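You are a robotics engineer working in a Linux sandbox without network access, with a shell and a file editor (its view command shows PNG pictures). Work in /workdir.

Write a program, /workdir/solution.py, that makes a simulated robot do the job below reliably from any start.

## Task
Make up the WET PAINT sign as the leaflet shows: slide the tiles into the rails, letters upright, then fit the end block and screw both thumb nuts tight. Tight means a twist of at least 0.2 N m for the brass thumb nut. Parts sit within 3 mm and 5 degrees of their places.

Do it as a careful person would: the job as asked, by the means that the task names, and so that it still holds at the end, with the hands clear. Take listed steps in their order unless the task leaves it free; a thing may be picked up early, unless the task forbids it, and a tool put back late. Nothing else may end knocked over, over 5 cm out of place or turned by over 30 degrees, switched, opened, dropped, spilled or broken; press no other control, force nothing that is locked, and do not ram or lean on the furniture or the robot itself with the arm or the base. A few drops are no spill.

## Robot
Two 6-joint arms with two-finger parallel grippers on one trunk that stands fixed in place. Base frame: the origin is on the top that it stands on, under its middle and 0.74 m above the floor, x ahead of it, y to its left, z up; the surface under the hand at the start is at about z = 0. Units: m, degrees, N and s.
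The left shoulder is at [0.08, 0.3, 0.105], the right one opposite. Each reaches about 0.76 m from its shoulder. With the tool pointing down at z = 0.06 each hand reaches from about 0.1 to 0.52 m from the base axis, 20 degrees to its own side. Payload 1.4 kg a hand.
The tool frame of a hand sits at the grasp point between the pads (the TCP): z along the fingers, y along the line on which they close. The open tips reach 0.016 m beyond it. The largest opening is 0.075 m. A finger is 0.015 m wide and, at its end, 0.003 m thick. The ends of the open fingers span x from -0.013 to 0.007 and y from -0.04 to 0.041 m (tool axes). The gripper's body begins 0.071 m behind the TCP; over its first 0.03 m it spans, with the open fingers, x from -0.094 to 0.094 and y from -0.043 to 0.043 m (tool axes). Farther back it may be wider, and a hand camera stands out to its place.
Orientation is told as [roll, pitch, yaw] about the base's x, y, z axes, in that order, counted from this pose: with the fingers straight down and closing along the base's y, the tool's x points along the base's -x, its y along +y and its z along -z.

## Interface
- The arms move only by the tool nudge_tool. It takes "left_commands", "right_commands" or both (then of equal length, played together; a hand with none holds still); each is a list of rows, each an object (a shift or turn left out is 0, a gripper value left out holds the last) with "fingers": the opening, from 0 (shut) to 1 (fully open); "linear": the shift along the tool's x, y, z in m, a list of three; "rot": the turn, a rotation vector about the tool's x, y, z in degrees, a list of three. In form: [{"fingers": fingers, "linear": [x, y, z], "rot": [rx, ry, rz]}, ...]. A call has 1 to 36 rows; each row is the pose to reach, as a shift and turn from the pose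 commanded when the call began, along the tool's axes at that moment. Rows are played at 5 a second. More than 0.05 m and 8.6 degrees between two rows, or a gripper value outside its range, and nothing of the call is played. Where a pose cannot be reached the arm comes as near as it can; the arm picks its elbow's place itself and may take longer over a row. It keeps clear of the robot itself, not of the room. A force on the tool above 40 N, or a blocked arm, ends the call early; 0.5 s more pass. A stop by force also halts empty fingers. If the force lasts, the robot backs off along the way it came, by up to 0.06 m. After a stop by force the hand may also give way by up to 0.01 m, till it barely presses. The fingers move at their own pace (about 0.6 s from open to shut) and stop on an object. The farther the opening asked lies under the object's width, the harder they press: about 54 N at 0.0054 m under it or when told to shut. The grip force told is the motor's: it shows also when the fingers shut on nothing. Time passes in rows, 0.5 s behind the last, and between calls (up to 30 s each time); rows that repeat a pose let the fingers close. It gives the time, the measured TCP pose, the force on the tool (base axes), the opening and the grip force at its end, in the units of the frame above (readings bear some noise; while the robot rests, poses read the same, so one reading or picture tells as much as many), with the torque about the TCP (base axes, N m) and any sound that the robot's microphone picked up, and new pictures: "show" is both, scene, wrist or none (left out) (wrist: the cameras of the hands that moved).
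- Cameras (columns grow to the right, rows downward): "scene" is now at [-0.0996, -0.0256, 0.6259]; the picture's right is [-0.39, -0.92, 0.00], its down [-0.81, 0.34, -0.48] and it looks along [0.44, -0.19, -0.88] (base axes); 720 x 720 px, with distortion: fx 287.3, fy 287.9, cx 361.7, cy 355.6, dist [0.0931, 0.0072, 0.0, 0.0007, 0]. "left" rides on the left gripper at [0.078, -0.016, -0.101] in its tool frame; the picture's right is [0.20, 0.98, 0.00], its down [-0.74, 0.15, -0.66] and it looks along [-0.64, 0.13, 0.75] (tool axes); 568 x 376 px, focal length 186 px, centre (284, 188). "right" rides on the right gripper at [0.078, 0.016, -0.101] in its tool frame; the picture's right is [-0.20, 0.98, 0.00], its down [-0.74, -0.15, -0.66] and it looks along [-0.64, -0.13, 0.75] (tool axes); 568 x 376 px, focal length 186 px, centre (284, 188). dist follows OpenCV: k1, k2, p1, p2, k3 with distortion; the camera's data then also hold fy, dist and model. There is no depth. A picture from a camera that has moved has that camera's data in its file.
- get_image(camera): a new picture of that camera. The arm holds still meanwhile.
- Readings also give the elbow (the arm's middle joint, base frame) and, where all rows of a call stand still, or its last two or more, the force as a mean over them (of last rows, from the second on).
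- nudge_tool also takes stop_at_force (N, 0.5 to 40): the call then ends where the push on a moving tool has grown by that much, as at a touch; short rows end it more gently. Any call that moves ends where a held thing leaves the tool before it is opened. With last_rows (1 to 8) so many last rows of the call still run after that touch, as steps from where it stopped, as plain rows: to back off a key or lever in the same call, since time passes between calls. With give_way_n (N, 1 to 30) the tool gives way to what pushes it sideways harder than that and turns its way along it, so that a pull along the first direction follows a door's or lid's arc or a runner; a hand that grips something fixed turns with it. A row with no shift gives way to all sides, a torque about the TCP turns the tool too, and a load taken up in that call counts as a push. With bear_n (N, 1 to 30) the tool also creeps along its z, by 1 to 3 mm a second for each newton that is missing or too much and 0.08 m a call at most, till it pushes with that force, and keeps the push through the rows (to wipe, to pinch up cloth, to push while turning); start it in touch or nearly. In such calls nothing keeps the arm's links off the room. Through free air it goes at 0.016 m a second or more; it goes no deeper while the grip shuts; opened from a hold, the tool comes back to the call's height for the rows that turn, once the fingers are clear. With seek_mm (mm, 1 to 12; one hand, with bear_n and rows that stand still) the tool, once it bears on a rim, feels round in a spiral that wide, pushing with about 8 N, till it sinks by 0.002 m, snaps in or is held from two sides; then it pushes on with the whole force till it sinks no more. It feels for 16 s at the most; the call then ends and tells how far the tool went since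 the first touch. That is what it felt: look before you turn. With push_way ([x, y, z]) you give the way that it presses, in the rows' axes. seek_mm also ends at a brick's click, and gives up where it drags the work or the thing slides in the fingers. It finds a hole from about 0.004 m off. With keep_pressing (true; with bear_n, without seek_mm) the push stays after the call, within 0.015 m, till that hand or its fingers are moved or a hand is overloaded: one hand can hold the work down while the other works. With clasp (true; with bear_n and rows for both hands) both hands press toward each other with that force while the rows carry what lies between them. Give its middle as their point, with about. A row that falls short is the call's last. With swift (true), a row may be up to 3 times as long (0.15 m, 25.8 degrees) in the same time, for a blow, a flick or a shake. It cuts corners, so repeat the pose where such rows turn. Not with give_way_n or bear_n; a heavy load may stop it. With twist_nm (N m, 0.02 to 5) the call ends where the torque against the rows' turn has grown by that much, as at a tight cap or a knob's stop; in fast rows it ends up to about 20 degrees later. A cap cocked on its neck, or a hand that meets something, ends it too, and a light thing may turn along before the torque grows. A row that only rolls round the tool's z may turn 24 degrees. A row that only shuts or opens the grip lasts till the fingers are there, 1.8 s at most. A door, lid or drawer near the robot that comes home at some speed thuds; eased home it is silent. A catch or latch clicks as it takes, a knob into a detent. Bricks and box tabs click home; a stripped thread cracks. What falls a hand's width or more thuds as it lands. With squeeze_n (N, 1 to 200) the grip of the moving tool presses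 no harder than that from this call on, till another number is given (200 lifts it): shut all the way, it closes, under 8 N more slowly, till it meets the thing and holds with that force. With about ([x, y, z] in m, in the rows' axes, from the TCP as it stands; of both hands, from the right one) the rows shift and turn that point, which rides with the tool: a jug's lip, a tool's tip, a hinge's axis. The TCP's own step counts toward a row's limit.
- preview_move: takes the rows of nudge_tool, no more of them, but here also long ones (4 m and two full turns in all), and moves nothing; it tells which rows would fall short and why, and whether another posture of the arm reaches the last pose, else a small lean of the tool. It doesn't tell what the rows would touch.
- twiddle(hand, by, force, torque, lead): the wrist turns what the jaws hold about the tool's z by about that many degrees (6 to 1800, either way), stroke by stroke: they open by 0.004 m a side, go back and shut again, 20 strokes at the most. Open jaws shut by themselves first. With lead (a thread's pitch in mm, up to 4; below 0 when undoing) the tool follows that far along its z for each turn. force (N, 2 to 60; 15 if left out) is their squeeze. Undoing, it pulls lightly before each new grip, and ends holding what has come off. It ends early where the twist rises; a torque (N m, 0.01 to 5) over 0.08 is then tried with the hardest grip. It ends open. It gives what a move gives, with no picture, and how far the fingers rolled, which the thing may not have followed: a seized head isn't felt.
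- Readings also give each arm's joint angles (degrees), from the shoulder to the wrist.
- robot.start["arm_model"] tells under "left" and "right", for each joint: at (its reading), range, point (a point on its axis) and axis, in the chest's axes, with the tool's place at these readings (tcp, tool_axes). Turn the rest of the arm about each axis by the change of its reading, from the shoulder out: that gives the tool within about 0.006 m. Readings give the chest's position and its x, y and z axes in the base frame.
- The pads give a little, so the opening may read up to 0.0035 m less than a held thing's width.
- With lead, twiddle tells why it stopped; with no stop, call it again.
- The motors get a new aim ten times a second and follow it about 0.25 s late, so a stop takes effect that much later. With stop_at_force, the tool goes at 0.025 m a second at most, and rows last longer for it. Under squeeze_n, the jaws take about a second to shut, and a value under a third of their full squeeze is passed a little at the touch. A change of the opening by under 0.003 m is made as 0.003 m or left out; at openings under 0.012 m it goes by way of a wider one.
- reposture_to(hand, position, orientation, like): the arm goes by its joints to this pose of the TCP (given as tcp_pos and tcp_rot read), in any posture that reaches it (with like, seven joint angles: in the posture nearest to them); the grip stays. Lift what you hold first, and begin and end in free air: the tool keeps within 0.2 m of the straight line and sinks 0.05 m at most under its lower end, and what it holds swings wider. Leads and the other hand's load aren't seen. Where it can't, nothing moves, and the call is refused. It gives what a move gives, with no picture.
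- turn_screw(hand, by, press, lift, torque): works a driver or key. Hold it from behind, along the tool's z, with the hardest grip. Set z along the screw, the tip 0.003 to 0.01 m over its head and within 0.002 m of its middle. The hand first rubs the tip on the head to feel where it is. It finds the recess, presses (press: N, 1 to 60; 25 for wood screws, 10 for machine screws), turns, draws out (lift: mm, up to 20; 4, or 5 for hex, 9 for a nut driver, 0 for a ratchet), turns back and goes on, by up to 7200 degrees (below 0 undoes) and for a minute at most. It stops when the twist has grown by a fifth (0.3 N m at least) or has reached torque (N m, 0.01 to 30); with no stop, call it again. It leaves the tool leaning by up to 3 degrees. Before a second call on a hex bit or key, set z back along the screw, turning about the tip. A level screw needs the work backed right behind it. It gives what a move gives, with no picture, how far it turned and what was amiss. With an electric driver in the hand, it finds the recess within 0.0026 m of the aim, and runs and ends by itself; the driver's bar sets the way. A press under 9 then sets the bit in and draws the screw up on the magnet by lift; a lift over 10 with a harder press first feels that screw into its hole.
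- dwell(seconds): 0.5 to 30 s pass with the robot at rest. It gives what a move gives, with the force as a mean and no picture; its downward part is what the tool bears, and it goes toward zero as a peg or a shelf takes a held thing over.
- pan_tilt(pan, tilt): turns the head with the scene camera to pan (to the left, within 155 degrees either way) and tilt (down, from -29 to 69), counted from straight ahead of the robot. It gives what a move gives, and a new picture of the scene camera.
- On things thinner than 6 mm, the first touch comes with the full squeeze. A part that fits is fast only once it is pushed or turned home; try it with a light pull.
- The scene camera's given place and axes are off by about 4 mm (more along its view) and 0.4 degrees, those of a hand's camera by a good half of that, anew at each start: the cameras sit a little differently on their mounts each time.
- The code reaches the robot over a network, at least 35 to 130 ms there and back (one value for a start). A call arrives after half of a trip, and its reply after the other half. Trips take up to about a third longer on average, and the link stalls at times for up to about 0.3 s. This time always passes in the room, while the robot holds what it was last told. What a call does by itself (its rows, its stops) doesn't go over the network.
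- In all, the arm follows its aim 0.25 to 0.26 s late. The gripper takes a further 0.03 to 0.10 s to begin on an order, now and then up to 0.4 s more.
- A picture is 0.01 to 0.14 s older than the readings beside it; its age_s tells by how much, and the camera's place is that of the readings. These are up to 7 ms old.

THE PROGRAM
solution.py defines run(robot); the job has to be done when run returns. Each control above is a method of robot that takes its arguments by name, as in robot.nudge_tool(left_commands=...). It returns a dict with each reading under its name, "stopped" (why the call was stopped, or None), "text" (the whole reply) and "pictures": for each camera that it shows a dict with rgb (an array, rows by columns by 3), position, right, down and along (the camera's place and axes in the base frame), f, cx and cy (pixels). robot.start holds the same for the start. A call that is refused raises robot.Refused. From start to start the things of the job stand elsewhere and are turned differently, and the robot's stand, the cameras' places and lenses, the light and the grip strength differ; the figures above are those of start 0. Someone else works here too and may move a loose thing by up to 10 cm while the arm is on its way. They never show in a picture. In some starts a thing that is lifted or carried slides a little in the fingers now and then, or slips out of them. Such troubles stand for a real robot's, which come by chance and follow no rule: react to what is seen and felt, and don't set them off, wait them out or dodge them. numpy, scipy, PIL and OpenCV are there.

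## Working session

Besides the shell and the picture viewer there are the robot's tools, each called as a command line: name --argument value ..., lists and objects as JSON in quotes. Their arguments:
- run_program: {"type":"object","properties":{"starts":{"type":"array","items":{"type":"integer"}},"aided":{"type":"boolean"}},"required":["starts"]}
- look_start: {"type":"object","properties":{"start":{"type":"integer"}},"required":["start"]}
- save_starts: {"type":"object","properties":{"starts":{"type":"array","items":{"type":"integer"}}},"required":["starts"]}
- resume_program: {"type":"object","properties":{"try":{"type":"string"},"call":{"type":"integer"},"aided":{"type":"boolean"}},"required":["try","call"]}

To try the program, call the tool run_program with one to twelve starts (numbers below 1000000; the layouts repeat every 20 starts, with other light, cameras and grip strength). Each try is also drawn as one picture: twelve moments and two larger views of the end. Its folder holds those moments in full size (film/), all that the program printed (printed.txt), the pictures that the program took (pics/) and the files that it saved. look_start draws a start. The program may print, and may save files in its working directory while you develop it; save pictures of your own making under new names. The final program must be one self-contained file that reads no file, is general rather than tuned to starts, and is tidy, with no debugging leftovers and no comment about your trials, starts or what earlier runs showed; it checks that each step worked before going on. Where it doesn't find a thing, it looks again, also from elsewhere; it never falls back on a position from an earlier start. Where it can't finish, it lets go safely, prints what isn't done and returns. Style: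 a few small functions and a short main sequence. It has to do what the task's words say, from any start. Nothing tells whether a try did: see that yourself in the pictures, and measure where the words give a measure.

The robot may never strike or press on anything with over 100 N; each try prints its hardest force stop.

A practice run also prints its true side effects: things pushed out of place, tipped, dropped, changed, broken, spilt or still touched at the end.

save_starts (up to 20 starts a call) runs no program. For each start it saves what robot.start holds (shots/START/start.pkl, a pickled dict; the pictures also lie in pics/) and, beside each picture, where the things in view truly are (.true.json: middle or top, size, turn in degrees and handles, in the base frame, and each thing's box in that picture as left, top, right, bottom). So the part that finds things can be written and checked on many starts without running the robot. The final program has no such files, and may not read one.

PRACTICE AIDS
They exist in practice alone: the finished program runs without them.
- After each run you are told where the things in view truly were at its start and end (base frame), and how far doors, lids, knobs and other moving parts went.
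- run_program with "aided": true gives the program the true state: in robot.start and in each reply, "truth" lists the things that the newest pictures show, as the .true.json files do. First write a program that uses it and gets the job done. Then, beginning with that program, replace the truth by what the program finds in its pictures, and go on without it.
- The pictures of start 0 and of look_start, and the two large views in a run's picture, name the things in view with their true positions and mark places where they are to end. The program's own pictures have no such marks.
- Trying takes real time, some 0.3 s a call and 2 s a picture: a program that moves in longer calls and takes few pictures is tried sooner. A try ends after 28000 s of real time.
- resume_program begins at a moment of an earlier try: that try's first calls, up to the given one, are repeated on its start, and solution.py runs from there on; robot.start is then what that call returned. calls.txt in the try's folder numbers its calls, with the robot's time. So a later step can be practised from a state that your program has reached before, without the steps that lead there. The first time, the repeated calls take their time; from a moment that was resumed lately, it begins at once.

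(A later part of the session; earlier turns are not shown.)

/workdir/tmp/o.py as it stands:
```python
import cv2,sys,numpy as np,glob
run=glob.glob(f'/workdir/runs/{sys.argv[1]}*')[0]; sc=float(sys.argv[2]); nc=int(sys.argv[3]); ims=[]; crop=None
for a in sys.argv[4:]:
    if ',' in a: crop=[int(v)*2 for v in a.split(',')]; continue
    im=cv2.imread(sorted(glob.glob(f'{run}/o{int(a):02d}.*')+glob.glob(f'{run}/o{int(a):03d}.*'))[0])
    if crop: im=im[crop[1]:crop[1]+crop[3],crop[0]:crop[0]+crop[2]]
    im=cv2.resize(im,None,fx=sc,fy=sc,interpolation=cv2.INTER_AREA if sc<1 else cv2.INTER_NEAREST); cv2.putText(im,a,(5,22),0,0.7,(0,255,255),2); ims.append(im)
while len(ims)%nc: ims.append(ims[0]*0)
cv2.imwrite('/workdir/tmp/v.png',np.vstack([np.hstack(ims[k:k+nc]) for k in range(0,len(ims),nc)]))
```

```bash
cd /workdir && rm -rf src_v9 && cp -r src src_v9 && cat src/c_vision.py src/d_find.py
```

```text
# ---------------------------------------------------------------- measuring in a picture

def features(rgb):
    """Brightness and two colour ratios, so that steps between materials hardly depend on the light."""
    g = np.log(np.asarray(rgb, np.float32) + 25)
    return np.stack([0.5 * g.mean(-1), g[..., 0] - g[..., 1], g[..., 1] - g[..., 2]], -1)


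def sample(image, px):
    px = px.astype(np.float32)
    return cv2.remap(image, px[..., 0], px[..., 1], cv2.INTER_LINEAR, borderMode=cv2.BORDER_REPLICATE)


class View:
    """One picture with its camera; solids are the parts of the hand in front of it, in the camera's frame."""

    def __init__(self, picture):
        self.rgb = picture["rgb"].astype(np.float32)
        self.feat = features(cv2.GaussianBlur(self.rgb, (0, 0), 0.6))
        self.pose = frame(picture["position"])
        self.pose[:3, :3] = rotation([picture["right"], picture["down"], picture["along"]])
        self.focal = np.array([picture["f"], picture.get("fy", picture["f"])])
        self.centre = np.array([picture["cx"], picture["cy"]]) - 0.5
        self.dist = picture.get("dist", np.zeros(5))
        self.solids, self.colours = [], COLOURS.copy()

    def project(self, points):
        q = apply(inv(self.pose), points)
        xy = q[..., :2] / np.maximum(q[..., 2:], 1e-3)
        x, y, r2 = xy[..., 0], xy[..., 1], np.minimum((xy ** 2).sum(-1), 9)
        k1, k2, p1, p2, k3 = self.dist
        skew = np.stack([2 * p1 * x * y + p2 * (r2 + 2 * x * x), p1 * (r2 + 2 * y * y) + 2 * p2 * x * y], -1)
        return (xy * (1 + r2 * (k1 + r2 * (k2 + r2 * k3)))[..., None] + skew) * self.focal + self.centre

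    def inside(self, px, margin=3):
        return ((px > margin) & (px < np.array(self.rgb.shape[1::-1]) - 1 - margin)).all(-1)

    def heed_glare(self, nut):
        """Takes the colour of brass from this nut's top, if that mirrors a lamp."""
        top = apply(raised(nut.pose, nut.shape.size[2]), nut.foot(0.6, 6))
        colour = np.median(sample(self.rgb, self.project(top[None]))[0], axis=0)
        if colour[:2].min() > 200:
            self.colours[BRASS] = colour

    def contour(self, thing, scenery):
        """The thing's edge points that show here: their indices, normals and the colour step across them."""
        points = apply(thing.pose, thing.shape.points)
        index = np.flatnonzero(self.inside(self.project(points)))
        points, tangents = points[index], thing.shape.tangents[index] @ thing.pose[:3, :3].T
        rays = points - self.pose[:3, 3]
        across = np.cross(rays, tangents)
        sine = norm(across, axis=1) / norm(rays, axis=1)
        across /= np.maximum(sine, 1e-6)[:, None] * self.focal[0]
        targets = np.vstack([points + k * across for k in (-1.2, -0.05, 0.05, 1.2)])
        bodies = [(t.pose, t.shape.solids) for t in scenery] + [(self.pose, self.solids)]
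        stuff, depth = (a.reshape(4, -1) for a in cast(self.pose[:3, 3], targets, bodies))
        step = features(self.colours[stuff[3]]) - features(self.colours[stuff[0]])
        good = (stuff[0] == stuff[1]) & (stuff[2] == stuff[3]) & (stuff != HAND).all(0) & (sine > 0.25)
        good &= (abs(depth[1:3].min(0) - 1) * norm(rays, axis=1) < 2 * MM) & (norm(step, axis=1) > 0.1)
        along = self.project(points[good] + 1e-5 * tangents[good]) - self.project(points[good])
        return index[good], np.c_[-along[:, 1], along[:, 0]] / norm(along, axis=1, keepdims=True), step[good]

    def edges(self, thing, scenery, reach):
        """For each contour point the best edge within reach pixels: index, pixel, normal, strength, contrast due."""
        index, normals, step = self.contour(thing, scenery)
        if len(index) == 0:
            return index, normals, normals, np.zeros(0), np.zeros(0)
        px, rows = self.project(apply(thing.pose, thing.shape.points[index])), np.arange(len(index))
        s = np.arange(-reach - 2, reach + 2.01, 0.5)
        grid, aside = px[:, None] + s[None, :, None] * normals[:, None], 0.8 * normals[:, None, ::-1] * [1, -1]
        feat, rgb = (sum(sample(image, grid + k * aside) for k in (-1, 0, 1)) / 3 for image in (self.feat, self.rgb))
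        s, change, size = s[2:-2], feat[:, 4:] - feat[:, :-4], norm(step, axis=1, keepdims=True)
        match = np.einsum("nsc,nc->ns", change, step / size)
        score = match * np.maximum(match, 0) / (norm(change, axis=2) + 1e-6) / size
        best = (np.minimum(score, 0.6 + 0.3 * score) * np.exp(-0.4 * (s / reach) ** 2))[:, 2:-2].argmax(1) + 2
        change = rgb[:, 3:-1] - rgb[:, 1:-3]
        slope = np.einsum("nsc,nc->ns", change, change[rows, best])
        peak = np.clip(best + slope[rows[:, None], best[:, None] + np.arange(-2, 3)].argmax(1) - 2, 1, len(s) - 2)
        a, b, c = (slope[rows, peak + k] for k in (-1, 0, 1))
        offset = s[peak] + 0.5 * np.clip(0.5 * (a - c) / np.minimum(a - 2 * b + c, -1e-6), -1, 1)
        return index, px + offset[:, None] * normals, normals, score[rows, best], size[:, 0]

    def support(self, things, scenery):
        """The share of the things' outlines that lies on edges, along the worse direction; 0 if little shows."""
        marks = [np.zeros((3, 0))]
        for thing in things:
            index, target, normals, strength, contrast = self.edges(thing, scenery, 2)
            miss = ((target - self.project(apply(thing.pose, thing.shape.points[index]))) * normals).sum(1)
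            marks.append([(abs(miss) < 1.2) & (strength > 0.15), abs(thing.shape.tangents[index, 0]), contrast])
        met, along_x, contrast = np.hstack(marks)
        groups = [group for group in (along_x < 0.8, along_x > 0.6) if group.sum() >= 25] + [along_x >= 0]
        weights = np.minimum(contrast, 0.7) ** 2
        return min(np.average(met[k], weights=weights[k]) for k in groups) if len(met) >= 15 else 0


def misses(view, thing, found, scale):
    """Weighted distances from a thing's outline to the edges found, and their slopes by camera and thing twist."""
    index, target, normals, strength, _ = found
    points = apply(thing.pose, thing.shape.points[index])
    px = view.project(points)
    miss = ((target - px) * normals).sum(1)
    slope = np.stack([((view.project(points + 1e-6 * e) - px) * normals).sum(1) for e in np.eye(3)], 1) / 1e-6
    by_camera, by_thing = (np.c_[slope, np.cross(points - T[:3, 3], slope)] for T in (view.pose, thing.pose))
    weight = np.clip(strength / 0.3, 0, 1) / (1 + (miss / scale) ** 2) / max(scale, 0.7)
    return weight * miss, weight[:, None] * np.c_[-by_camera, by_thing]


def fit(view, things, scenery, prior, reaches, expected=None, ignored=()):
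    """Moves the camera and the things till the outlines lie on the edges; returns the covariance of their twists.

    prior is that covariance beforehand, the camera's first, about the expected poses (else the present ones).
    """
    movers, known = [view] + things, inv(prior)
    expected = expected or [mover.pose for mover in movers]
    for reach in reaches:
        found = {thing: view.edges(thing, scenery, reach) for thing in things if thing not in ignored}
        for scale in (reach / 2, reach / 4, max(reach / 6, 0.4)):
            H, g = known.copy(), known @ np.concatenate([twist_between(m.pose, T) for m, T in zip(movers, expected)])
            for thing in found:
                miss, J = misses(view, thing, found[thing], scale)
                rows = np.r_[:6, 6 * movers.index(thing) + np.arange(6)]
                H[np.ix_(rows, rows)] += J.T @ J
                g[rows] += J.T @ miss
            for mover, twist in zip(movers, np.linalg.solve(H, g).reshape(-1, 6)):
                mover.pose = nudged(mover.pose, twist)
    return inv(H)


def line_up(view, things, cov):
    """Tries many camera poses within the covariance, and takes the one that lays the outlines nearest to edges."""
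    marks = [np.zeros((0, 9))]
    for thing in things:
        index, normals, step = view.contour(thing, things)
        wanted = normals[:, :, None] * (step / (step ** 2).sum(1, keepdims=True))[:, None]
        marks.append(np.c_[apply(thing.pose, thing.shape.points[index]), wanted.reshape(-1, 6)])
    marks = np.vstack(marks)
    marks = marks[::len(marks) // 300 + 1]
    best, random = np.zeros((1, 6)), np.random.default_rng(0)
    for blur, share, count in ((4, 1.5, 5000), (2.5, 0.4, 60), (1.8, 0.15, 40)):
        soft = cv2.GaussianBlur(view.feat, (0, 0), blur) * blur / 2.8
        slopes = np.dstack([cv2.Sobel(soft, -1, 1, 0), cv2.Sobel(soft, -1, 0, 1)])
        twists = np.vstack(best[:, None] + share * random.multivariate_normal(np.zeros(6), cov, (len(best), count)))
        turns = Rotation.from_rotvec(twists[:, 3:]).as_matrix() @ view.pose[:3, :3]
        q = (marks[:, :3] - view.pose[:3, 3] - twists[:, None, :3]) @ turns
        px = q[..., :2] / q[..., 2:] * view.focal + view.centre
        at = np.clip(px.round().astype(int), 0, np.array(view.rgb.shape[1::-1]) - 1)
        match = np.clip(np.einsum("rnc,nc->rn", slopes[at[..., 1], at[..., 0]], marks[:, 3:]), -0.2, 0.6)
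        best = twists[np.argsort(-(match * view.inside(px)).sum(1))[:40]]
    view.pose = nudged(view.pose, best[0])


# ---------------------------------------------------------------- finding things

def plan_of(shape, cell, margin):
    """How a shape looks from above, as features."""
    half = np.round((shape.size[:2] / 2 + margin) / cell).astype(int)
    fine = np.zeros((*(4 * (2 * half[::-1] + 1)), 3), np.float32)
    fine[:] = (COLOURS[TABLE] + COLOURS[TRAY]) / 2
    for outline, _, _, top, _ in sorted(shape.prisms, key=lambda prism: prism[2]):
        corners = (np.array(outline) * MM / cell + half) * 4 + 1.5
        cv2.fillPoly(fine, [corners.round().astype(np.int32)], COLOURS[top].tolist())
    coarse = cv2.resize(fine, None, fx=0.25, fy=0.25, interpolation=cv2.INTER_AREA)
    return features(cv2.GaussianBlur(coarse, (0, 0), 0.6))


def best_match(view, kind, centre, radius, shape=None):
    """Score and pose where a thing of this kind fits best about a centre; brass glints, so its light counts less."""
    shape, weights = shape or SHAPES[kind], np.float32([0.4 if kind == "nut" else 1, 1, 1])
    cell, height = max(2 * MM, shape.size.max() / 70), {"block": 6, "nut": 9, "board": 17}.get(kind, 12) * MM
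    plan = plan_of(shape, cell, 0 if kind in GLYPHS else 7 * MM)
    steps, half = int(radius / cell), np.array(plan.shape[1::-1]) // 2
    grid = np.dstack(np.meshgrid(*[np.arange(-steps - h, steps + h + 1) * cell for h in half], [height]))
    grain = np.random.default_rng(0).normal(0, 0.02, grid.shape).astype(np.float32)
    found = []
    for yaw in np.arange(0, SYMMETRY.get(kind, 360), 5) - 180:
        chart = sample(view.feat, view.project(apply(frame(centre, yaw), grid))) + grain
        _, score, _, at = cv2.minMaxLoc(cv2.matchTemplate(chart * weights, plan * weights, cv2.TM_CCOEFF_NORMED))
        found.append((score, frame(centre, yaw) @ frame((*(np.array(at) - steps) * cell, 0))))
    return max(found, key=lambda match: match[0])


def like(thing, pose, period=None):
    """The pose, or that of its look-alikes which is turned most like the thing."""
    turn = yaw_of(thing.pose) - yaw_of(pose)
    return pose @ frame(yaw=turn - wrap(turn, period or SYMMETRY.get(thing.kind, 360)))


def patches(view, material, smallest, longest, hidden=()):
    """Patches of a material's colour within the arms' range, off the hidden things: middle, size (mm), turn."""
    grid = np.dstack(np.meshgrid(np.arange(-50, 600, 2), np.arange(-800, 750, 2), [13])) * MM
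    px = view.project(grid)
    chart, shown = sample(view.feat, px), view.inside(px)
    grey = shown & (norm(chart[..., 1:], axis=-1) < 0.2)
    light, redder, yellower = np.moveaxis(chart - (np.median(chart[grey], axis=0) if grey.any() else 0), -1, 0)
    mask = shown & {RED: redder - yellower > 0.3,
                    FACE: (light > 0.1) & (abs(redder) < 0.1) & (abs(yellower) < 0.12),
                    BRASS: (yellower > 0.45) & (redder < 0.3),
                    BROWN: (redder > 0.12) & (abs(yellower - 0.14) < 0.16) & (light < -0.08),
                    TRAY: (yellower > 0.14) & (redder < 0.28) & (light > -0.15)}[material]
    for thing in hidden:
        mask &= (abs(apply(inv(thing.pose), grid)) > thing.shape.size / 2 + 10 * MM)[..., :2].any(-1)
    mask = cv2.morphologyEx(mask.astype(np.uint8), cv2.MORPH_OPEN, np.ones((7, 7) if material == BROWN else (1, 1)))
    count, labels, stats, _ = cv2.connectedComponentsWithStats(mask)
    boxes = [cv2.minAreaRect((grid[labels == k][:, :2] / MM).astype(np.float32))
             for k in range(1, count) if stats[k, cv2.CC_STAT_AREA] * 4 > smallest]
    return [(np.r_[middle, 0] * MM, size, turn) for middle, size, turn in boxes if max(size) < longest]


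def trays_in(view, board, earlier):
    """The trays, each where it suits the picture better: at its patch of colour, or where it was before."""
    trays = earlier + [Thing("tray", frame(middle, turn + 90 * (size[0] > size[1])))
                       for middle, size, turn in patches(view, TRAY, 15000, 320, [board]) if min(size) > 190]
    for tray in trays:
        tray.doubt = level(5, 3)
        fit(view, [tray], [tray], independent(EXACT, tray.doubt), (4, 3))
    trays.sort(key=lambda tray: -view.support([tray], [tray]))
    return [tray for k, tray in enumerate(trays) if all(apart(tray, better) > 0.2 for better in trays[:k])]


def leaflets_in(view):
    """The stand of the leaflet; the front edge of its white patch is where it meets the table."""
    stands = [Thing("leaflet", frame(middle, wrap(turn, 90)) @ frame((-min(size) / 2 * MM, 0, 0)))
              for middle, size, turn in patches(view, FACE, 4000, 600) if max(size) > 400 and middle[0] > 0.35]
    for stand in stands:
        fit(view, [stand], [stand], independent(EXACT, level(10, 3)), (16, 10, 6, 3))
    return stands


def tiles_in(view):
    """The tiles that show, each red patch given the letter that suits it best among those of the sign."""
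    letters = ROWS[0][0] + ROWS[1][0]
    tried = [{letter: best_match(view, letter, middle, 8 * MM) for letter in GLYPHS}
             for middle, _, _ in patches(view, RED, 140, 64)]
    scores = np.array([[spot[letter][0] for letter in letters] for spot in tried]).reshape(-1, len(letters))
    return [Thing(letters[k], tried[i][letters[k]][1]) for i, k in zip(*linear_sum_assignment(scores, maximize=True))
            if scores[i, k] > max(0.6, scores[i].max() - 0.06)]


def parts_in(view, board):
    """The tiles, block and nuts that show, as if they lay on the table; a tile face down is a "back".

    Small patches of brass on the screwed block are screws. On the board's busy ground a part need match less well.
    """
    parts, screwed_block = tiles_in(view), Thing("block", board.pose @ frame((-STUD_X * MM, 0, 0)))
    brass = [middle for middle, size, _ in patches(view, BRASS, 120, 70)
             if max(size) > 18 or clearance(middle[None], [screwed_block])[0] > 10 * MM]
    white = [middle for middle, _, _ in patches(view, FACE, 1300, 80, parts)]
    brown = [middle for middle, size, _ in patches(view, BROWN, 4000, 202, [screwed_block])
             if max(size) > 165 and min(size) < 82]
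    for kind, least, found in (("nut", 0.66, brass), ("back", 0.52, white), ("block", 0.42, brown)):
        tried = sorted((best_match(view, kind, middle, 22 * MM) for middle in found), key=lambda match: -match[0])
        for score, pose in tried:
            part, on_board = Thing(kind, pose), clearance(pose[None, :3, 3], [board])[0] < 5 * MM
            twin = any(better.kind == kind and apart(part, better) < 15 * MM for better in parts)
            if score > least - 0.12 * on_board and not twin:
                parts.append(part)
    return parts


def rested(part, pose, share, things):
    """The part as it would come to rest from this pose: askew, if this share of its underside spans an edge."""
    foot, flat = part.foot(share, 13), frame((*pose[:2, 3], 0), yaw_of(pose))
    bodies = [(thing.pose, thing.shape.solids) for thing in things]
    heights = 1 - np.minimum(cast(flat[:3, 3] + (0, 0, 1), apply(flat, foot), bodies)[1], 1)
    *slopes, height = linprog([0, 0, 1], -(foot + (0, 0, 1)), -heights, bounds=(None, None)).x
    return Thing(part.kind, flat @ frame((0, 0, height), 0, *np.degrees(np.arctan(slopes)) * (-1, 1)))


def likeliest(view, guesses, scenery):
    """Fits each guess to the picture; returns the one that the edges bear out best, and its support."""
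    for guess in guesses:
        fit(view, [guess], scenery + [guess], independent(EXACT, spread(4, 2, 3, 6)), (8, 5, 3, 2))
    return max(((guess, view.support([guess], scenery + [guess])) for guess in guesses), key=lambda pair: pair[1])


def how_it_lies(view, part, things):
    """A part that may have fallen, as a picture from close by shows it.

    A nut may also stand on its rim, or be upturned: then its hub makes the top look uneven.
    """
    scenery = [thing for thing in things if thing is not part]
    seen = like(part, best_match(view, part.kind, part.pose[:3, 3], 35 * MM)[1])
    sight = view.pose[:3, 3] - seen[:3, 3]
    places = [frame(sight / sight[2] * (height * MM - seen[2, 3])) @ seen for height in (0, 4, 8, 13, 19, 26)]
    best, support = likeliest(view, [rested(part, T, share, scenery) for T in places for share in (0.6, 1.1)], scenery)
    if part.kind == "nut":
        ground = 0 if tilt_of(best.pose) > 20 else best.pose[2, 3]
        nearer = seen[:3, 3] + sight / sight[2] * (ground - seen[2, 3] + np.array([4 * MM, 4 * MM, 0]))
        wheels = [Thing("standing nut", frame(nearer, turn)) for turn in range(0, 360, 30)]
        wheel, more = likeliest(view, wheels, scenery)
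        rings = np.array([np.c_[disc(0, 0, radius, 24), np.full(24, 13.8)] for radius in range(5, 10)]) * MM
        bends = abs(np.diff(sample(view.feat, view.project(apply(best.pose, rings)))[..., 0], 2, axis=0)).max(0)
        if more > support + 0.2:
            best, support = wheel, more
        elif np.percentile(bends, 70) > 0.032:
            best = Thing("upturned nut", best.pose)
    return best if support > 0.45 else part


class Bench:
    """What is known to be on the table.

    Parts go from loose to fitted (on the board, still movable) to fixed (one body with the board).
    """

    def __init__(self):
        self.board, self.trays, self.leaflets = Thing("board"), [], []
        self.loose, self.fitted, self.fixed = [], [], []

    @property
    def things(self):
        return [self.board] + self.fitted + self.trays + self.loose

    def seat(self, x, y, z):
        """The pose of a part at this place on the board (mm)."""
        return self.board.pose @ frame(np.array([x, y, z]) * MM)

    def place_of(self, thing):
        """Where on the board a thing is (mm), and how it is turned against it."""
        T = inv(self.board.pose) @ thing.pose
        return *(T[:3, 3] / MM), yaw_of(T)

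    def mount(self, part):
        self.loose.remove(part)
        self.fitted.append(part)

    def fix(self, parts):
        self.board.shape = joined(self.board, parts)
        self.fixed += [(part.kind, inv(self.board.pose) @ part.pose) for part in parts]
        self.loose = [part for part in self.loose if part not in parts]
        self.fitted = [part for part in self.fitted if part not in parts]

    def survey(self, view):
        """Finds everything anew in a picture of the whole table; parts that it does not show stay as they were."""
        score, pose = best_match(view, "board", (0.3, 0, 0), 0.4, joined(self.board, self.fitted))
        if score < 0.5:
            raise Trouble("the board is not to be seen")
        shift = (like(self.board, pose, 180) if self.fitted or self.fixed else pose) @ inv(self.board.pose)
        for thing in [self.board] + self.fitted:
            thing.pose, thing.doubt = shift @ thing.pose, level(5, 3)
        earlier = [part for part in self.loose if part.pose[2, 3] < 30 * MM and part.kind != "back"]
        self.loose, self.trays = [], trays_in(view, self.board, self.trays)
        self.leaflets = leaflets_in(view) or self.leaflets
        self.add_seen(view)
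        flat = [thing for thing in self.things if thing.doubt[2] < MM]
        fit(view, flat, self.things, independent(EXACT, *[thing.doubt for thing in flat]), (3, 2, 2))
        for old in earlier:
            old.doubt = np.maximum(old.doubt, level(5, 3))
            for part in self.loose:
                if part.kind == old.kind and apart(part, old) < 30 * MM:
                    part.pose = like(old, part.pose)
        self.add(earlier)

    def add_seen(self, view):
        parts = parts_in(view, self.board)
        for part in parts:
            self.lay(part, view.pose[:3, 3])
        self.add(parts)

    def add(self, parts):
        """Adds those of the parts that are not known yet."""
        known = self.loose + self.fitted + [Thing(kind, self.board.pose @ place) for kind, place in self.fixed]
        kinds = [thing.kind for thing in known]
        for part in parts:
            gaps = {thing: apart(thing, part) for thing in known if thing.kind == part.kind}
            if min(gaps.values(), default=np.inf) < 1.3 * part.shape.size[0]:
                known.remove(min(gaps, key=gaps.get))
            elif kinds.count(part.kind) < STOCK.count(part.kind):
                self.loose.append(part)
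                kinds.append(part.kind)

    def lay(self, part, eye):
        """Moves a part along the line of sight, from the table onto what lies under it or would hide it."""
        foot, top = apply(part.pose, part.foot(0.8, 13)), (0, 0, part.shape.size[2])
        bodies = [(thing.pose, thing.shape.solids) for thing in [self.board] + self.trays]
        hidden = np.mean(cast(eye, foot + top, bodies)[1] < 1) > 0.4
        source = eye - top if hidden else part.pose[:3, 3] + (0, 0, 1)
        heights = source[2] * (1 - np.minimum(cast(source, foot, bodies)[1], 1))
        part.pose = frame((eye - part.pose[:3, 3]) * np.median(heights) / eye[2]) @ part.pose
        if heights.max() > 6 * MM:
            part.doubt = spread(6, 5, 8, 4)
```

```bash
cd /workdir && grep -v "stops so far" runs/061_start610/out.txt | awk '/== tile 1 of PAINT/{f=1} /== pushing PAINT/{f=0} f' | cut -c1-220; ls runs/061_start610 | grep -v '^o[0-9]'
```

```text
== tile 1 of PAINT t=344 call [185]
 plan P [251. 403.   4.] left turn 90 lean 0 op 60 relay [ 240. -120.] -60 calls 10
   effort 1
   effort 2
 L37 c197 l [-1.  -0.9  0.7  0.1  0.1  0. ] >P:0.93
tile 1 of PAINT: the P has been moved
 S38 board[267, 32, 0]:0.86 tray:0.85 tray:0.76 A:0.80 T:0.94 N:1.00 P:0.99 I:0.96 nut[155, -155, 0]:0.70 nut[192, -237, 0]:0.60 block[373, -421, 4]:0.90
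 plan P [256. 372.   4.] left turn 90 lean 0 op 60 relay [ 220. -120.] -60 calls 5
 L39 c211 l [ 2.1 -0.6  0.  -0.1 -0.1 -0.1] 
 LIES 40 P  [255. 375.   4.] yaw -87 tilt 1 sup 0.95
 plan P [255. 375.   4.] left turn 90 lean 0 op 60 relay [ 240. -120.] -60 calls 8
 L41 c221 l [ 0.1 -0.2 -0.3 -0.   0.1 -0. ] >P:0.93
 L42 c223 l [-0.2 -0.1  0.1  0.  -0.1  0. ] >P:0.95
 L43 c230 l [ 3.5  0.1  1.5  0.4 -0.5 -0.1] T:0.41 held [ 1.5  0.4 -0.   0.1 -0.1 -0.7] 1.00
 plan P [ 242. -120.    0.] right turn 90 lean 0 op 60 0 calls 9
 L44 c245 r [ 0.5  2.6  1.4  0.3 -0.3 -0.1] >P:1.00 I:0.39 nut:0.52 block:0.17
 L45 c247 r [-0.4  0.6 -0.1 -0.1  0.1  0.2] A:0.49 T:0.48 >P:1.00
 L46 c255 r [ 0.9 -0.2  0.5  0.  -0.1 -0.1] >board:0.77 held [ 1.1 -0.4 -0.5 -0.1  0.2  0.3] 0.79
 L47 c257 r [ 0.  -0.3  0.  -0.  -0.  -0.1] >board:0.70 held [-0.1 -0.4 -0.1  0.2 -0.1 -0.1] 0.90
 L48 c265 r [ 0.4  0.3 -1.   0.   0.   0. ] >P:0.98 @[ 81.4 -36.7  13.8  -0.1]
== tile 2 of PAINT t=495 call [265]
 plan A [ 430. -345.    4.] right turn 90 lean 0 op 60 0 calls 4
 L49 c271 r [ 0.7 -0.5  0.4  0.1 -0.1  0. ] >A:0.98
 L50 c273 r [0.  0.8 0.2 0.  0.1 0.1] >A:1.00
 L51 c285 r [ 0.2  0.5  0.4  0.1 -0.   0. ] >board:0.77 held [ 1.2 -0.2 -1.3  0.  -0.3  0.4] 0.72
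 L52 c287 r [-0.5  0.6  0.3  0.   0.   0. ] >board:0.68 held [ 0.6 -0.8  0.2  0.2  0.2  0.1] 0.88
 L53 c294 r [ 0.5  0.1 -0.8  0.1 -0.1 -0. ] >A:0.96 @[ 81.1 -36.7  13.8  -0.3]
== tile 3 of PAINT t=534 call [294]
 plan I [425. 414.   4.] left turn 90 lean 0 op 60 relay [ 240. -120.] -60 calls 9
 L54 c305 l [-0.2 -0.5  1.  -0.2  0.1 -0.1] >I:0.89
 L55 c307 l [ 0.5 -0.3 -0.3 -0.1  0.  -0. ] >I:0.89
 L56 c319 l [ 1.7 -1.   1.2  0.3 -0.2 -0. ] T:0.29 held [ 1.   0.4 -0.2 -0.5  0.1 -0.7] 0.99
 plan I [ 240. -119.    0.] right turn 90 lean 0 op 60 0 calls 8
 L57 c333 r [-0.3 -0.1  0.5 -0.1 -0.  -0.1] N:0.44 >I:1.00 nut:0.50
 L58 c335 r [-0.4  0.6 -0.  -0.   0.1  0.1] N:0.45 >I:1.00 nut:0.45
 L59 c345 r FAIL[ 0.3 -0.5 -0.2 -0.   0.  -0. ] >board:0.64 held [0. 0. 0. 0. 0. 0.] 0.53
tile 3 of PAINT: the I sits badly in the hand
 L60 c349 r [-0.1  0.3  0.1  0.  -0.1 -0. ] N:0.50 nut:0.54 held [ 0.8 -1.4 -0.7 -0.   0.2  0.3] 0.99
 S61 board[267, 32, 0]:0.86 P:0.80 A:0.84 tray:0.87 tray:0.69 I:1.00 T:0.94 N:0.99 nut[155, -155, 0]:0.70 nut[192, -237, 0]:0.62 block[373, -421, 4]:0.90
 plan I [ 242. -120.    0.] right turn 90 lean 0 op 60 0 calls 6
 L62 c369 r [ 1.  -0.3  0.   0.1 -0.1  0. ] 
 LIES 63 I  [ 241. -119.    0.] yaw -60 tilt 0 sup 1.00
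 plan I [ 241. -119.    0.] right turn 90 lean 0 op 60 0 calls 6
 L64 c377 r [-0.1  0.   0.1 -0.   0.  -0. ] >I:1.00 T:0.53 nut:0.53 block:0.20
 L65 c379 r [ 0.4  0.  -0.  -0.   0.1 -0. ] >I:1.00 T:0.40 N:0.52 nut:0.48
 L66 c388 r [-0.2 -0.   0.3  0.  -0.  -0. ] >board:0.77 held [ 0.6  0.5  0.3 -0.   0.2  0.2] 0.56
 L67 c390 r [ 0.3  0.4 -0.1 -0.  -0.   0. ] >board:0.74 T:0.54 held [-0.1  0.3 -0.2  0.2 -0.1  0.1] 0.79
 L68 c397 r [ 0.3  0.1 -0.6 -0.  -0.1 -0. ] >I:0.97 @[ 81.3 -36.8  13.9   0. ]
== tile 4 of PAINT t=706 call [397]
 plan N [346. 317.   4.] left turn 90 lean 0 op 60 relay [ 240. -120.] -60 calls 9
 L69 c408 l [ 0.1 -0.8  0.4  0.1  0.1 -0.2] >N:0.88
 L70 c410 l [ 0.1 -0.  -0.1 -0.   0.   0.1] >N:0.95
 L71 c418 l [ 1.7 -0.8  0.7  0.2 -0.2  0. ] T:0.33 held [ 0.6  0.2 -0.4  0.  -0.  -0.1] 0.93
 plan N [ 241. -120.    0.] right turn 90 lean 0 op 60 0 calls 8
 L72 c432 r [-0.6  0.3  0.4 -0.   0.   0. ] T:0.17 >N:1.00 nut:0.33
 L73 c434 r [-0.4  0.4  0.2 -0.  -0.   0.1] T:0.39 >N:1.00 nut:0.51
 L74 c443 r [ 0.8 -0.2 -0.   0.   0.  -0. ] >board:0.77 held [ 1.3 -0.8 -0.7  0.2 -0.1  0.4] 0.70
 L75 c445 r [ 0.2  0.1 -0.6  0.   0.1 -0.1] >board:0.75 held [0.2 0.4 0.7 0.3 0.  0.1] 0.89
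 L76 c451 r [-0.1  0.6 -0.   0.  -0.1  0.1] >N:0.99 @[ 80.4 -36.6  13.8  -0.1]
== tile 5 of PAINT t=802 call [451]
 plan T [257. 315.   4.] left turn 90 lean 8 op 60 0 calls 9
 L77 c462 l [ 0.5  0.7  0.6  0.  -0.2  0.1] >T:1.00
 L78 c464 l [ 0.3 -0.4 -0.3 -0.1 -0.   0. ] >T:1.00
 L79 c473 l [ 1.3 -0.2  0.1  0.3  0.  -0.1] >board:0.75 held [ 1.4  0.5 -0.1 -0.4 -0.5 -0. ] 0.93
 L80 c475 l [-0.5  0.2 -0.8  0.1  0.1  0. ] >board:0.60 held [ 1.2 -0.1  0.2 -0.2  0.4 -0.2] 0.89
   settle left [-1.4  0.1 -2.6  0.2  0.2  0. ] 8
tile 5 of PAINT: the tile does not come to lie before its rail
 L81 c487 l [ 0.6 -0.6  0.3 -0.  -0.2 -0.1]  held [-2.3  0.2 -0.6  0.3  0.2  0.1] 0.94
 S82 board[267, 32, 0]:0.86 P:1.00 A:0.89 I:0.96 N:0.94 tray:0.83 tray:0.71 T:0.97 nut[155, -155, 0]:0.70 nut[192, -237, 0]:0.62 block[373, -421, 4]:0.91
 plan T [260. 316.   4.] left turn 90 lean 0 op 60 relay [ 240. -120.] -60 calls 6
 L83 c506 l [-0.5  0.  -0.1 -0.2  0.   0.1] 
 LIES 84 T  [259. 317.   4.] yaw -86 tilt 0 sup 0.91
 plan T [259. 317.   4.] left turn 90 lean 0 op 60 relay [ 240. -120.] -60 calls 8
 L85 c516 l [-0.1  0.2  0.   0.   0.   0. ] >T:0.91
 L86 c518 l [0.1 0.2 0.1 0.  0.  0. ] >T:0.98
 L87 c526 l [ 1.1 -0.5  0.6  0.2 -0.2  0. ]  held [ 0.9 -0.   0.1 -0.6 -0.2 -0.7] 0.96
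 plan T [ 241. -120.    0.] right turn 90 lean 0 op 60 0 calls 9
 L88 c541 r [ 0.4 -0.8  0.3  0.1 -0.1 -0.1] >T:1.00
 L89 c543 r [-0.1  0.3 -0.2 -0.1  0.  -0. ] >T:1.00 nut:0.20 block:0.12
 L90 c552 r [-0.4 -0.2  0.9 -0.  -0.   0. ] >board:0.81 held [ 0.7 -0.2 -0.2 -0.2 -0.   0.3] 0.80
 L91 c554 r [ 0.8  0.2 -0.2  0.1 -0.1 -0.1] >board:0.74 held [-0.2 -0.3  0.3  0.2  0.1  0.1] 0.87
 L92 c561 r [-0.2  0.4 -0.6 -0.2  0.   0.1] >T:0.99 @[ 97.5 -36.   13.9  -0.1]
calls.pkl
calls.txt
film
film.png
lies040.pkl
lies063.pkl
lies084.pkl
out.txt
pics
printed.txt
solution.py
```

```bash
cd /workdir && python3 tmp/o.py 061_start610 1.4 2 170,40,240,220 59 66 67 74
```

```text
(no output)
```

View /workdir/tmp/v.png

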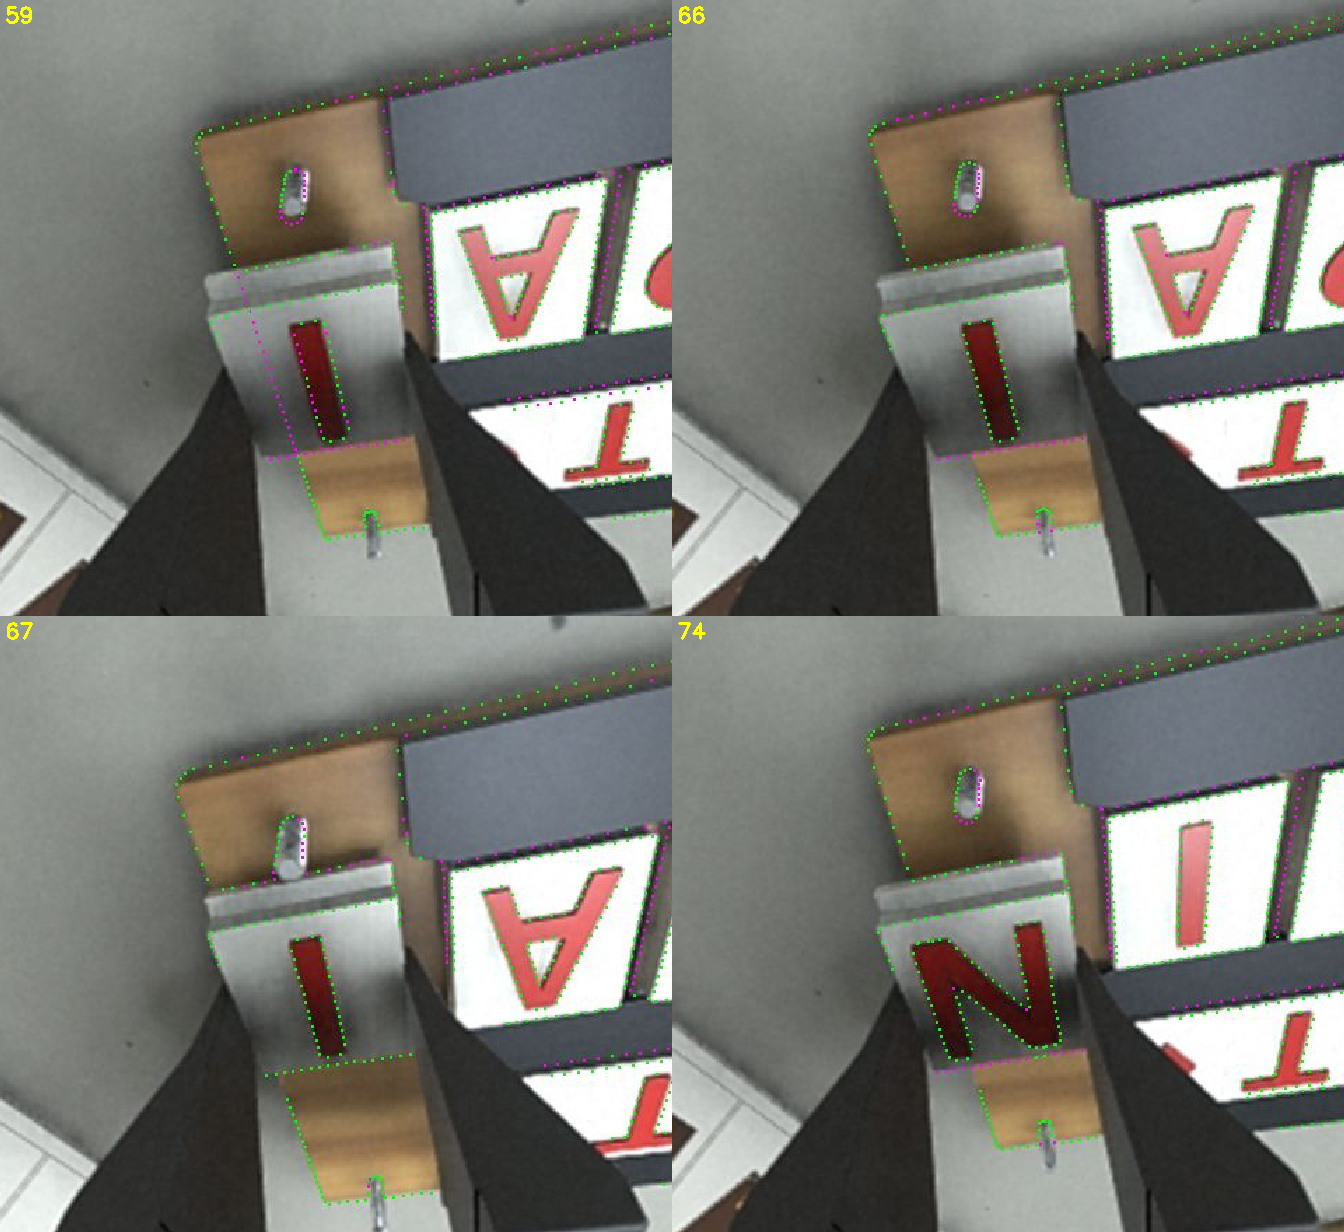

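```bash
cd /workdir && cat > dev/heldstat.py <<'EOF'
import re,glob,collections,numpy as np
st=collections.defaultdict(list); wn=collections.defaultdict(list)
for f in sorted(glob.glob('runs/0[4-6]*/out.txt')):
    kind=None
    for l in open(f):
        m=re.match(r' plan (\S+) ',l)
        if m: kind=m.group(1)
        m=re.match(r' L(\d+) c\d+ . (FAIL)?.* held \[([^]]*)\] ([01]\.\d+)',l)
        if m: st[kind].append((float(m.group(4)),f.split('/')[1],m.group(1),m.group(2) or ''))
        m=re.match(r' L(\d+) c\d+ . (FAIL)?.*>(\S+):([01]\.\d+)',l)
        if m: wn[m.group(3)].append((float(m.group(4)),f.split('/')[1],m.group(1),m.group(2) or ''))
for name,d in (('held',st),('wanted',wn)):
  print(name)
  for k,v in d.items():
    v.sort(); print(' ',k,len(v),np.percentile([x[0] for x in v],[1,5,25,50]).round(2),' '.join('%.2f%s(%s:%s)'%(a,'F' if f else '',r.replace('_start','/'),n) for a,r,n,f in v[:7]))
EOF
python3 dev/heldstat.py
```

```text
held
  nut 625 [0.48 0.55 0.62 0.77] 0.00F(047/524:12) 0.09F(046/502:139) 0.16F(057/561:100) 0.32F(048/524:13) 0.45(057/561:101) 0.46(048/525:13) 0.48(046/502:137)
  * 289 [0.81 0.85 0.97 0.99] 0.79(061/610:31) 0.80(041/319:31) 0.80(044/317:13) 0.81(046/504:48) 0.82(042/330:31) 0.84(041/301:10) 0.84(046/504:17)
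  W 155 [0.61 0.68 0.9  0.97] 0.57(041/310:15) 0.60(041/310:33) 0.62(041/310:21) 0.63F(041/310:16) 0.63F(041/310:34) 0.64(041/310:27) 0.65F(041/310:28)
  E 151 [0.82 0.88 0.96 0.99] 0.81(041/309:26) 0.82(046/504:32) 0.83(061/601:23) 0.86(046/504:33) 0.87(041/309:25) 0.87(061/610:21) 0.88(042/330:21)
  T 304 [0.76 0.82 0.94 0.98] 0.72F(041/310:55) 0.74F(041/310:60) 0.75(044/317:36) 0.76(041/310:82) 0.76F(041/310:83) 0.77(041/310:56) 0.77(061/610:26)
  P 151 [0.83 0.88 0.96 0.99] 0.79(061/610:46) 0.82(041/301:46) 0.84(042/304:56) 0.85(061/601:43) 0.86(041/310:107) 0.86(044/317:48) 0.86(046/504:61)
  A 144 [0.77 0.82 0.91 0.96] 0.72(061/610:51) 0.75(046/504:69) 0.79(041/310:111) 0.81(042/300:49) 0.81(046/504:68) 0.81(060/604:63) 0.82(060/604:64)
  I 162 [0.58 0.78 0.93 0.98] 0.53F(061/610:59) 0.56(061/610:66) 0.59(042/300:56) 0.59(057/560:58) 0.66(041/310:120) 0.74(041/301:60) 0.76(041/310:119)
  N 153 [0.72 0.77 0.93 0.96] 0.70(061/610:74) 0.72(042/300:61) 0.72(060/604:80) 0.73(057/560:63) 0.75(046/509:71) 0.76(041/310:125) 0.76(060/600:61)
  block 372 [0.42 0.56 0.8  0.88] 0.39(057/560:90) 0.39(057/560:91) 0.40(046/516:97) 0.41(057/560:89) 0.42(057/560:92) 0.43(057/560:87) 0.47(057/560:93)
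  back 1 [0.97 0.97 0.97 0.97] 0.97(046/513:23)
wanted
  board 3817 [0.34 0.63 0.78 0.86] 0.07F(041/310:83) 0.11(056/547:22) 0.14F(041/310:71) 0.14F(057/561:100) 0.15(056/547:25) 0.15(056/547:29) 0.16(056/547:24)
  nut 441 [0.49 0.64 0.7  0.82] 0.45(046/516:164) 0.46(050/547:45) 0.48(046/502:99) 0.49(041/309:106) 0.49(046/516:163) 0.50(046/509:109) 0.50(057/561:99)
  * 539 [0.9  0.94 0.97 0.99] 0.78(061/610:34) 0.82(041/319:36) 0.83(061/619:34) 0.87(041/319:34) 0.88(046/504:12) 0.89(046/504:11) 0.91(041/310:100)
  W 237 [0.9  0.94 0.98 0.99] 0.88(060/618:13) 0.89(060/607:13) 0.90(057/574:13) 0.91(061/605:13) 0.92(041/301:14) 0.92(041/310:47) 0.92(046/504:20)
  E 251 [0.92 0.97 0.99 1.  ] 0.87(057/566:27) 0.89(057/566:28) 0.90(044/317:24) 0.94(046/509:25) 0.96(041/309:27) 0.96(060/607:25) 0.97(042/300:28)
  T 535 [0.92 0.95 0.98 0.99] 0.89(041/310:86) 0.89(060/607:74) 0.90(057/566:80) 0.91(057/561:31) 0.91(061/610:85) 0.92(057/561:32) 0.93(041/309:32)
  P 248 [0.93 0.95 0.98 0.99] 0.91(060/608:41) 0.93(041/301:48) 0.93(046/504:55) 0.93(046/505:41) 0.93(061/610:37) 0.93(061/610:41) 0.94(060/617:48)
  A 231 [0.92 0.94 0.96 0.98] 0.91(046/504:64) 0.91(060/617:54) 0.92(060/609:56) 0.92(060/618:46) 0.93(041/310:113) 0.93(044/316:59) 0.93(044/317:58)
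  I 263 [0.8  0.84 0.95 0.99] 0.75(044/323:52) 0.79(060/608:54) 0.80(044/302:57) 0.80(046/509:61) 0.80(061/602:55) 0.81(044/323:51) 0.82(042/303:52)
  N 247 [0.87 0.9  0.95 0.98] 0.84(044/316:72) 0.87(046/505:63) 0.87(057/566:72) 0.88(042/311:63) 0.88(046/511:65) 0.88(060/609:69) 0.88(060/616:71)
  block 224 [0.22 0.45 0.68 0.74] 0.00F(043/303:19) 0.07F(043/303:17) 0.22F(043/303:20) 0.24F(043/303:13) 0.39(050/553:16) 0.42(057/573:94) 0.44(046/509:84)
  back 2 [0.62 0.63 0.68 0.74] 0.62(046/513:22) 0.85(046/513:21)
```

```bash
cd /workdir && grep -v "stops so far" runs/057_start560/out.txt | awk '/== the end block/{f=1} /== a thumb nut/{f=0} f' | cut -c1-180; python3 tmp/o.py 057_start560 0.7 2 87 90 && cp tmp/v.png tmp/v1.png && python3 tmp/o.py 060_start600 0.7 2 74 101 && python3 -c "
import cv2,numpy as np
cv2.imwrite('/workdir/tmp/v.png',np.vstack([cv2.imread('/workdir/tmp/v1.png'),cv2.imread('/workdir/tmp/v.png')]))"
```

```text
== the end block t=691 call [406]
 plan block [ 389. -671.    4.] right turn 90 lean 16 op 56 1 calls 6
 L73 c414 r [-1.1 -0.4 -1.6  0.2 -0.  -0. ] >block:0.81
 L74 c416 r [ 0.3 -0.3  0.1 -0.   0.  -0. ] >block:0.75
 DROP block [ 475. -456.   48.] on board [ -20.2 -288.4   48.5 -152.8]
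the end block: dropped on purpose
 S75 board[305, -223, 0]:0.95 tray:0.82 tray:0.70 nut[256, -563, 4]:0.54 block[477, -460, 0]:0.83
 plan block [ 477. -460.    0.] right turn 90 lean 0 op 56 0 calls 6
 L76 c440 r [ 0.1  0.1  0.6 -0.  -0.   0. ] 
 LIES 77 block  [ 477. -460.    1.] yaw -101 tilt 1 sup 0.66
 plan block [ 477. -460.    1.] right turn 90 lean 8 op 56 0 calls 6
 L78 c448 r [ 0.2  0.1 -0.1 -0.   0.   0. ] >block:0.65
 L79 c450 r [-0.  -0.1  0.2 -0.   0.   0. ] >block:0.67
   !! odd 459 ['the right forearm leant on something, up to 4 N']
 L80 c460 r [ 0.7 -0.1  0.3  0.  -0.2  0. ] >board:0.88 held [-0.4 -1.1 -1.7  0.5  2.9  0.5] 0.64 @[139.9  -8.5  48.5  -2. ] @[139.9  -8.5  48.5  -2. ]
 L81 c462 r [-0.3  0.5  0.2 -0.   0.   0. ] >board:0.89 held [-0.7  0.2  1.  -0.1  0.1  0.1] 0.58 @[137.    1.6  41.   -0.2] @[137.    1.6  41.   -0.2]
 L82 c467 r [-0.1  0.2 -0.2 -0.   0.   0. ] >board:0.87 held [-0.8 -0.  -0.5 -0.1  0.7  0.3] 0.60 @[137.7   1.3  39.6  -0.2] @[137.7   1.3  39.6  -0.2]
   settle left [-0.8 -0.1 -5.5 -0.  -0.   0.3] 5
 L83 c482 r [ 0.5 -0.4 -0.   0.  -0.1 -0.1] >board:0.89 held [-0.1 -0.1  0.8  0.1  0.9 -0.1] 0.57 @[137.3  -1.4  45.6  -0. ] @[137.3  -1.4  45.6  -0. ]
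 L84 c484 r [-0.8  0.1 -0.  -0.1  0.1  0. ] >board:0.87 held [-0.4 -0.2 -0.3  0.9  0.2 -0.1] 0.74 @[135.8   0.6  41.5  -0.2] @[135.8   0.6  41.5  -0.2]
 L85 c496 r [ 1.  -0.2  0.1  0.1 -0.1 -0.1] >board:0.86 held [-0.2  0.3 -0.3  0.2  0.5  0.1] 0.70 @[137.9  -2.3  40.1  -0.3] @[137.9  -2.3  40.1  -0.3]
   settle left [ 0.1 -0.2 -5.4 -0.1 -0.   0. ] 5
 L86 c515 r [ 0.1 -0.7 -0.4 -0.  -0.  -0. ] >board:0.85 held [ 0.3 -0.5  0.1  0.1  1.2 -0.3] 0.62 @[136.7  -1.6  46.3   0.1] @[136.7  -1.6  46.3   0.1]
 L87 c517 r [-0.5  0.7  0.2 -0.   0.1  0.1] >board:0.84 held [ 0.4  0.   0.3 -0.3 -0.6 -0.2] 0.43 @[136.7   0.7  41.4   0.4] @[136.7   0.7  41.4   0.4]
 L88 c519 r [ 0.3  0.1 -0.1  0.1  0.  -0. ] >board:0.85 held [-0.2  0.   0.2  0.1  0.6  0.2] 0.54 @[137.7   1.5  40.1  -0.2] @[137.7   1.5  40.1  -0.2]
   settle left [ 0.   0.3 -3.5 -0.   0.   0.2] 5
 L89 c534 r [-0.2  0.2 -0.2 -0.1 -0.   0.1] >board:0.88 held [ 0.4 -0.4 -0.1 -0.4  0.9 -0.2] 0.41 @[136.1   1.   46.4   0.4] @[136.1   1.   46.4   0.4]
 L90 c536 r [-0.3 -0.1  0.1 -0.   0.1  0. ] >board:0.84 held [-0.2  0.5 -0.2 -0.2  0.  -0. ] 0.39 @[135.6   1.1  40.4   0.1] @[135.6   1.1  40.4   0.1]
   settle left [-0.2 -0.6 -0.1 -0.   0.1 -0. ] 12
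 L91 c549 r [ 0.3 -0.8 -0.1 -0.   0.1 -0.1] >board:0.84 held [ 0.2  0.2  0.6 -0.3 -0.1  0.1] 0.39 @[136.4  -0.9  38.9  -0.2] @[136.4  -0.9  38.9  -0.2]
   settle left [-0.6 -0.2 -3.8  0.1  0.2 -0. ] 5
 L92 c563 r [ 0.1  0.5  0.2 -0.  -0.2  0.1] >board:0.85 held [ 0.2 -0.  -0.4  0.3  0.2 -0.1] 0.42 @[138.3  -0.9  48.7   0.1] @[138.3  -0.9  48.7   0.1]
 L93 c565 r [-0.3 -0.5  0.1  0.   0.1 -0. ] >board:0.83 held [-0.2 -0.1  0.1  0.  -0.  -0. ] 0.47 @[136.9  -0.4  41.6   0.1] @[136.9  -0.4  41.6   0.1]
 L94 c569 r [-0.   1.3 -0.2  0.  -0.   0.1] >board:0.83 held [ 0.1 -0.7  1.5  0.3 -0.7 -0.3] 0.60 @[140.1   1.8  37.7   0.3] @[140.1   1.8  37.7   0.3]
   settle left [-0.4  0.  -3.1 -0.2  0.3  0.2] 5
the end block: the block does not go onto the studs
 L95 c586 r [ 0.2  0.   0.1 -0.  -0.   0. ]  held [ 1.   1.1 -1.7 -0.3  0.6  0.4] 0.89
 S96 board[300, -223, 0]:0.93 tray:0.79 tray:0.84 block[471, -459, 0]:0.91 nut[256, -563, 4]:0.00
 plan block [ 471. -459.   -0.] right turn 90 lean 8 op 56 0 calls 6
 L97 c605 r [-0.8 -0.3  0.9 -0.1 -0.  -0.1] 
 LIES 98 block  [ 475. -460.    1.] yaw -100 tilt 1 sup 0.68
 plan block [ 475. -460.    1.] right turn 90 lean 8 op 56 0 calls 6
 L99 c613 r [-0.1 -0.4 -0.6  0.   0.1 -0. ] >block:0.66
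 L100 c615 r [ 0.1 -0.6  0.1  0.  -0.  -0. ] >block:0.69
 L101 c625 r [-0.2 -0.5  0.6  0.1 -0.2  0.1] >board:0.90 held [-1.9 -0.6  1.2  0.3 -0.3  0.2] 0.73 @[135.3  -0.2  46.4  -0.8] @[135.3  -0.2  46.4  -0.8]
 L102 c627 r [-0.3  0.1  0.   0.   0.1 -0.1] >board:0.89 held [-0.1 -0.4 -0.3  0.  -0.1  0.1] 0.72 @[135.1  -0.   42.5  -0.5] @[135.1  -0.   42.5  -0.5]
 L103 c629 r [ 0.3  0.   0.  -0.1 -0.   0. ] >board:0.89 held [-0.1  0.3 -0.7  0.   0.7  0.3] 0.79 @[136.9  -0.   39.9  -0.1] @[136.9  -0.   39.9  -0.1]
   settle left [-0.4  0.2 -4.7  0.2  0.1 -0.2] 5
 L104 c636 r [-0.2  1.  -0.1  0.  -0.1  0.1] >board:0.88 held [-0.1 -0.1 -0.  -0.   0.7 -0.1] 0.84 @[136.9  -0.3  45.7   0.5] @[136.9  -0.3  45.7   0.5]
 L105 c638 r [-0.1 -0.4 -0.2 -0.   0.1 -0.1] >board:0.87 held [-0.   0.2 -0.  -0.2 -0.1 -0. ] 0.83 @[136.3  -0.7  41.1   0.2] @[136.3  -0.7  41.1   0.2]
 L106 c641 r [ 0.1 -0.2  0.2 -0.   0.  -0. ] >board:0.88 held [ 0.1 -0.2  0.1  0.3  0.1  0. ] 0.81 @[137.2  -1.3  39.4  -0. ] @[137.2  -1.3  39.4  -0. ]
   settle left [-0.5 -0.2 -6.  -0.2  0.2  0. ] 5
 L107 c650 r [ 1.  -0.8 -0.4  0.  -0.1 -0.1] >board:0.88 held [ 0.1 -0.1  0.2 -0.2  0.2 -0.1] 0.83 @[136.2  -1.1  44.5  -0.1] @[136.2  -1.1  44.5  -0.1]
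 L108 c652 r [-1.1  0.1 -0.  -0.1  0.2  0.1] >board:0.88 held [ 0.4  0.3  1.2 -0.3 -0.1  0.1] 0.87 @[135.7   0.3  39.3  -0.1] @[135.7   0.3  39.3  -0.1]
 L109 c656 r [ 0.3  0.2 -0.1  0.  -0.1  0. ] >board:0.86 held [-0.4 -0.6 -1.5  0.2  0.1 -0. ] 0.77 @[138.    0.9  40.2   0.2] @[138.    0.9  40.2   0.2]
   settle left [-0.2 -1.1 -4.6 -0.   0.1 -0.2] 5
 L110 c671 r [-0.   0.8  0.2  0.1 -0.   0.1] >board:0.89 held [-0.3  0.2  0.4  0.3  0.4 -0.1] 0.76 @[137.5   1.3  45.7   0.1] @[137.5   1.3  45.7   0.1]
 L111 c673 r [-0.4  0.2  0.2 -0.   0.1 -0. ] >board:0.89 held [ 0.5  0.   0.5 -0.1 -0.1 -0. ] 0.86 @[136.    1.4  41.3   0.1] @[136.    1.4  41.3   0.1]
 L112 c679 r [ 0.7 -0.5 -0.4  0.1 -0.1 -0.1] >board:0.86 held [-0.4 -0.  -0.2  0.   0.   0.1] 0.83 @[136.4  -0.4  38.5  -0.1] @[136.4  -0.4  38.5  -0.1]
   settle left [-0.6  0.4  0.5 -0.1 -0.1  0.1] 5
 L113 c692 r [ 0.3 -0.6 -0.3 -0.1  0.  -0. ]  @[136.4  -0.7  14.3  -0.1]
```

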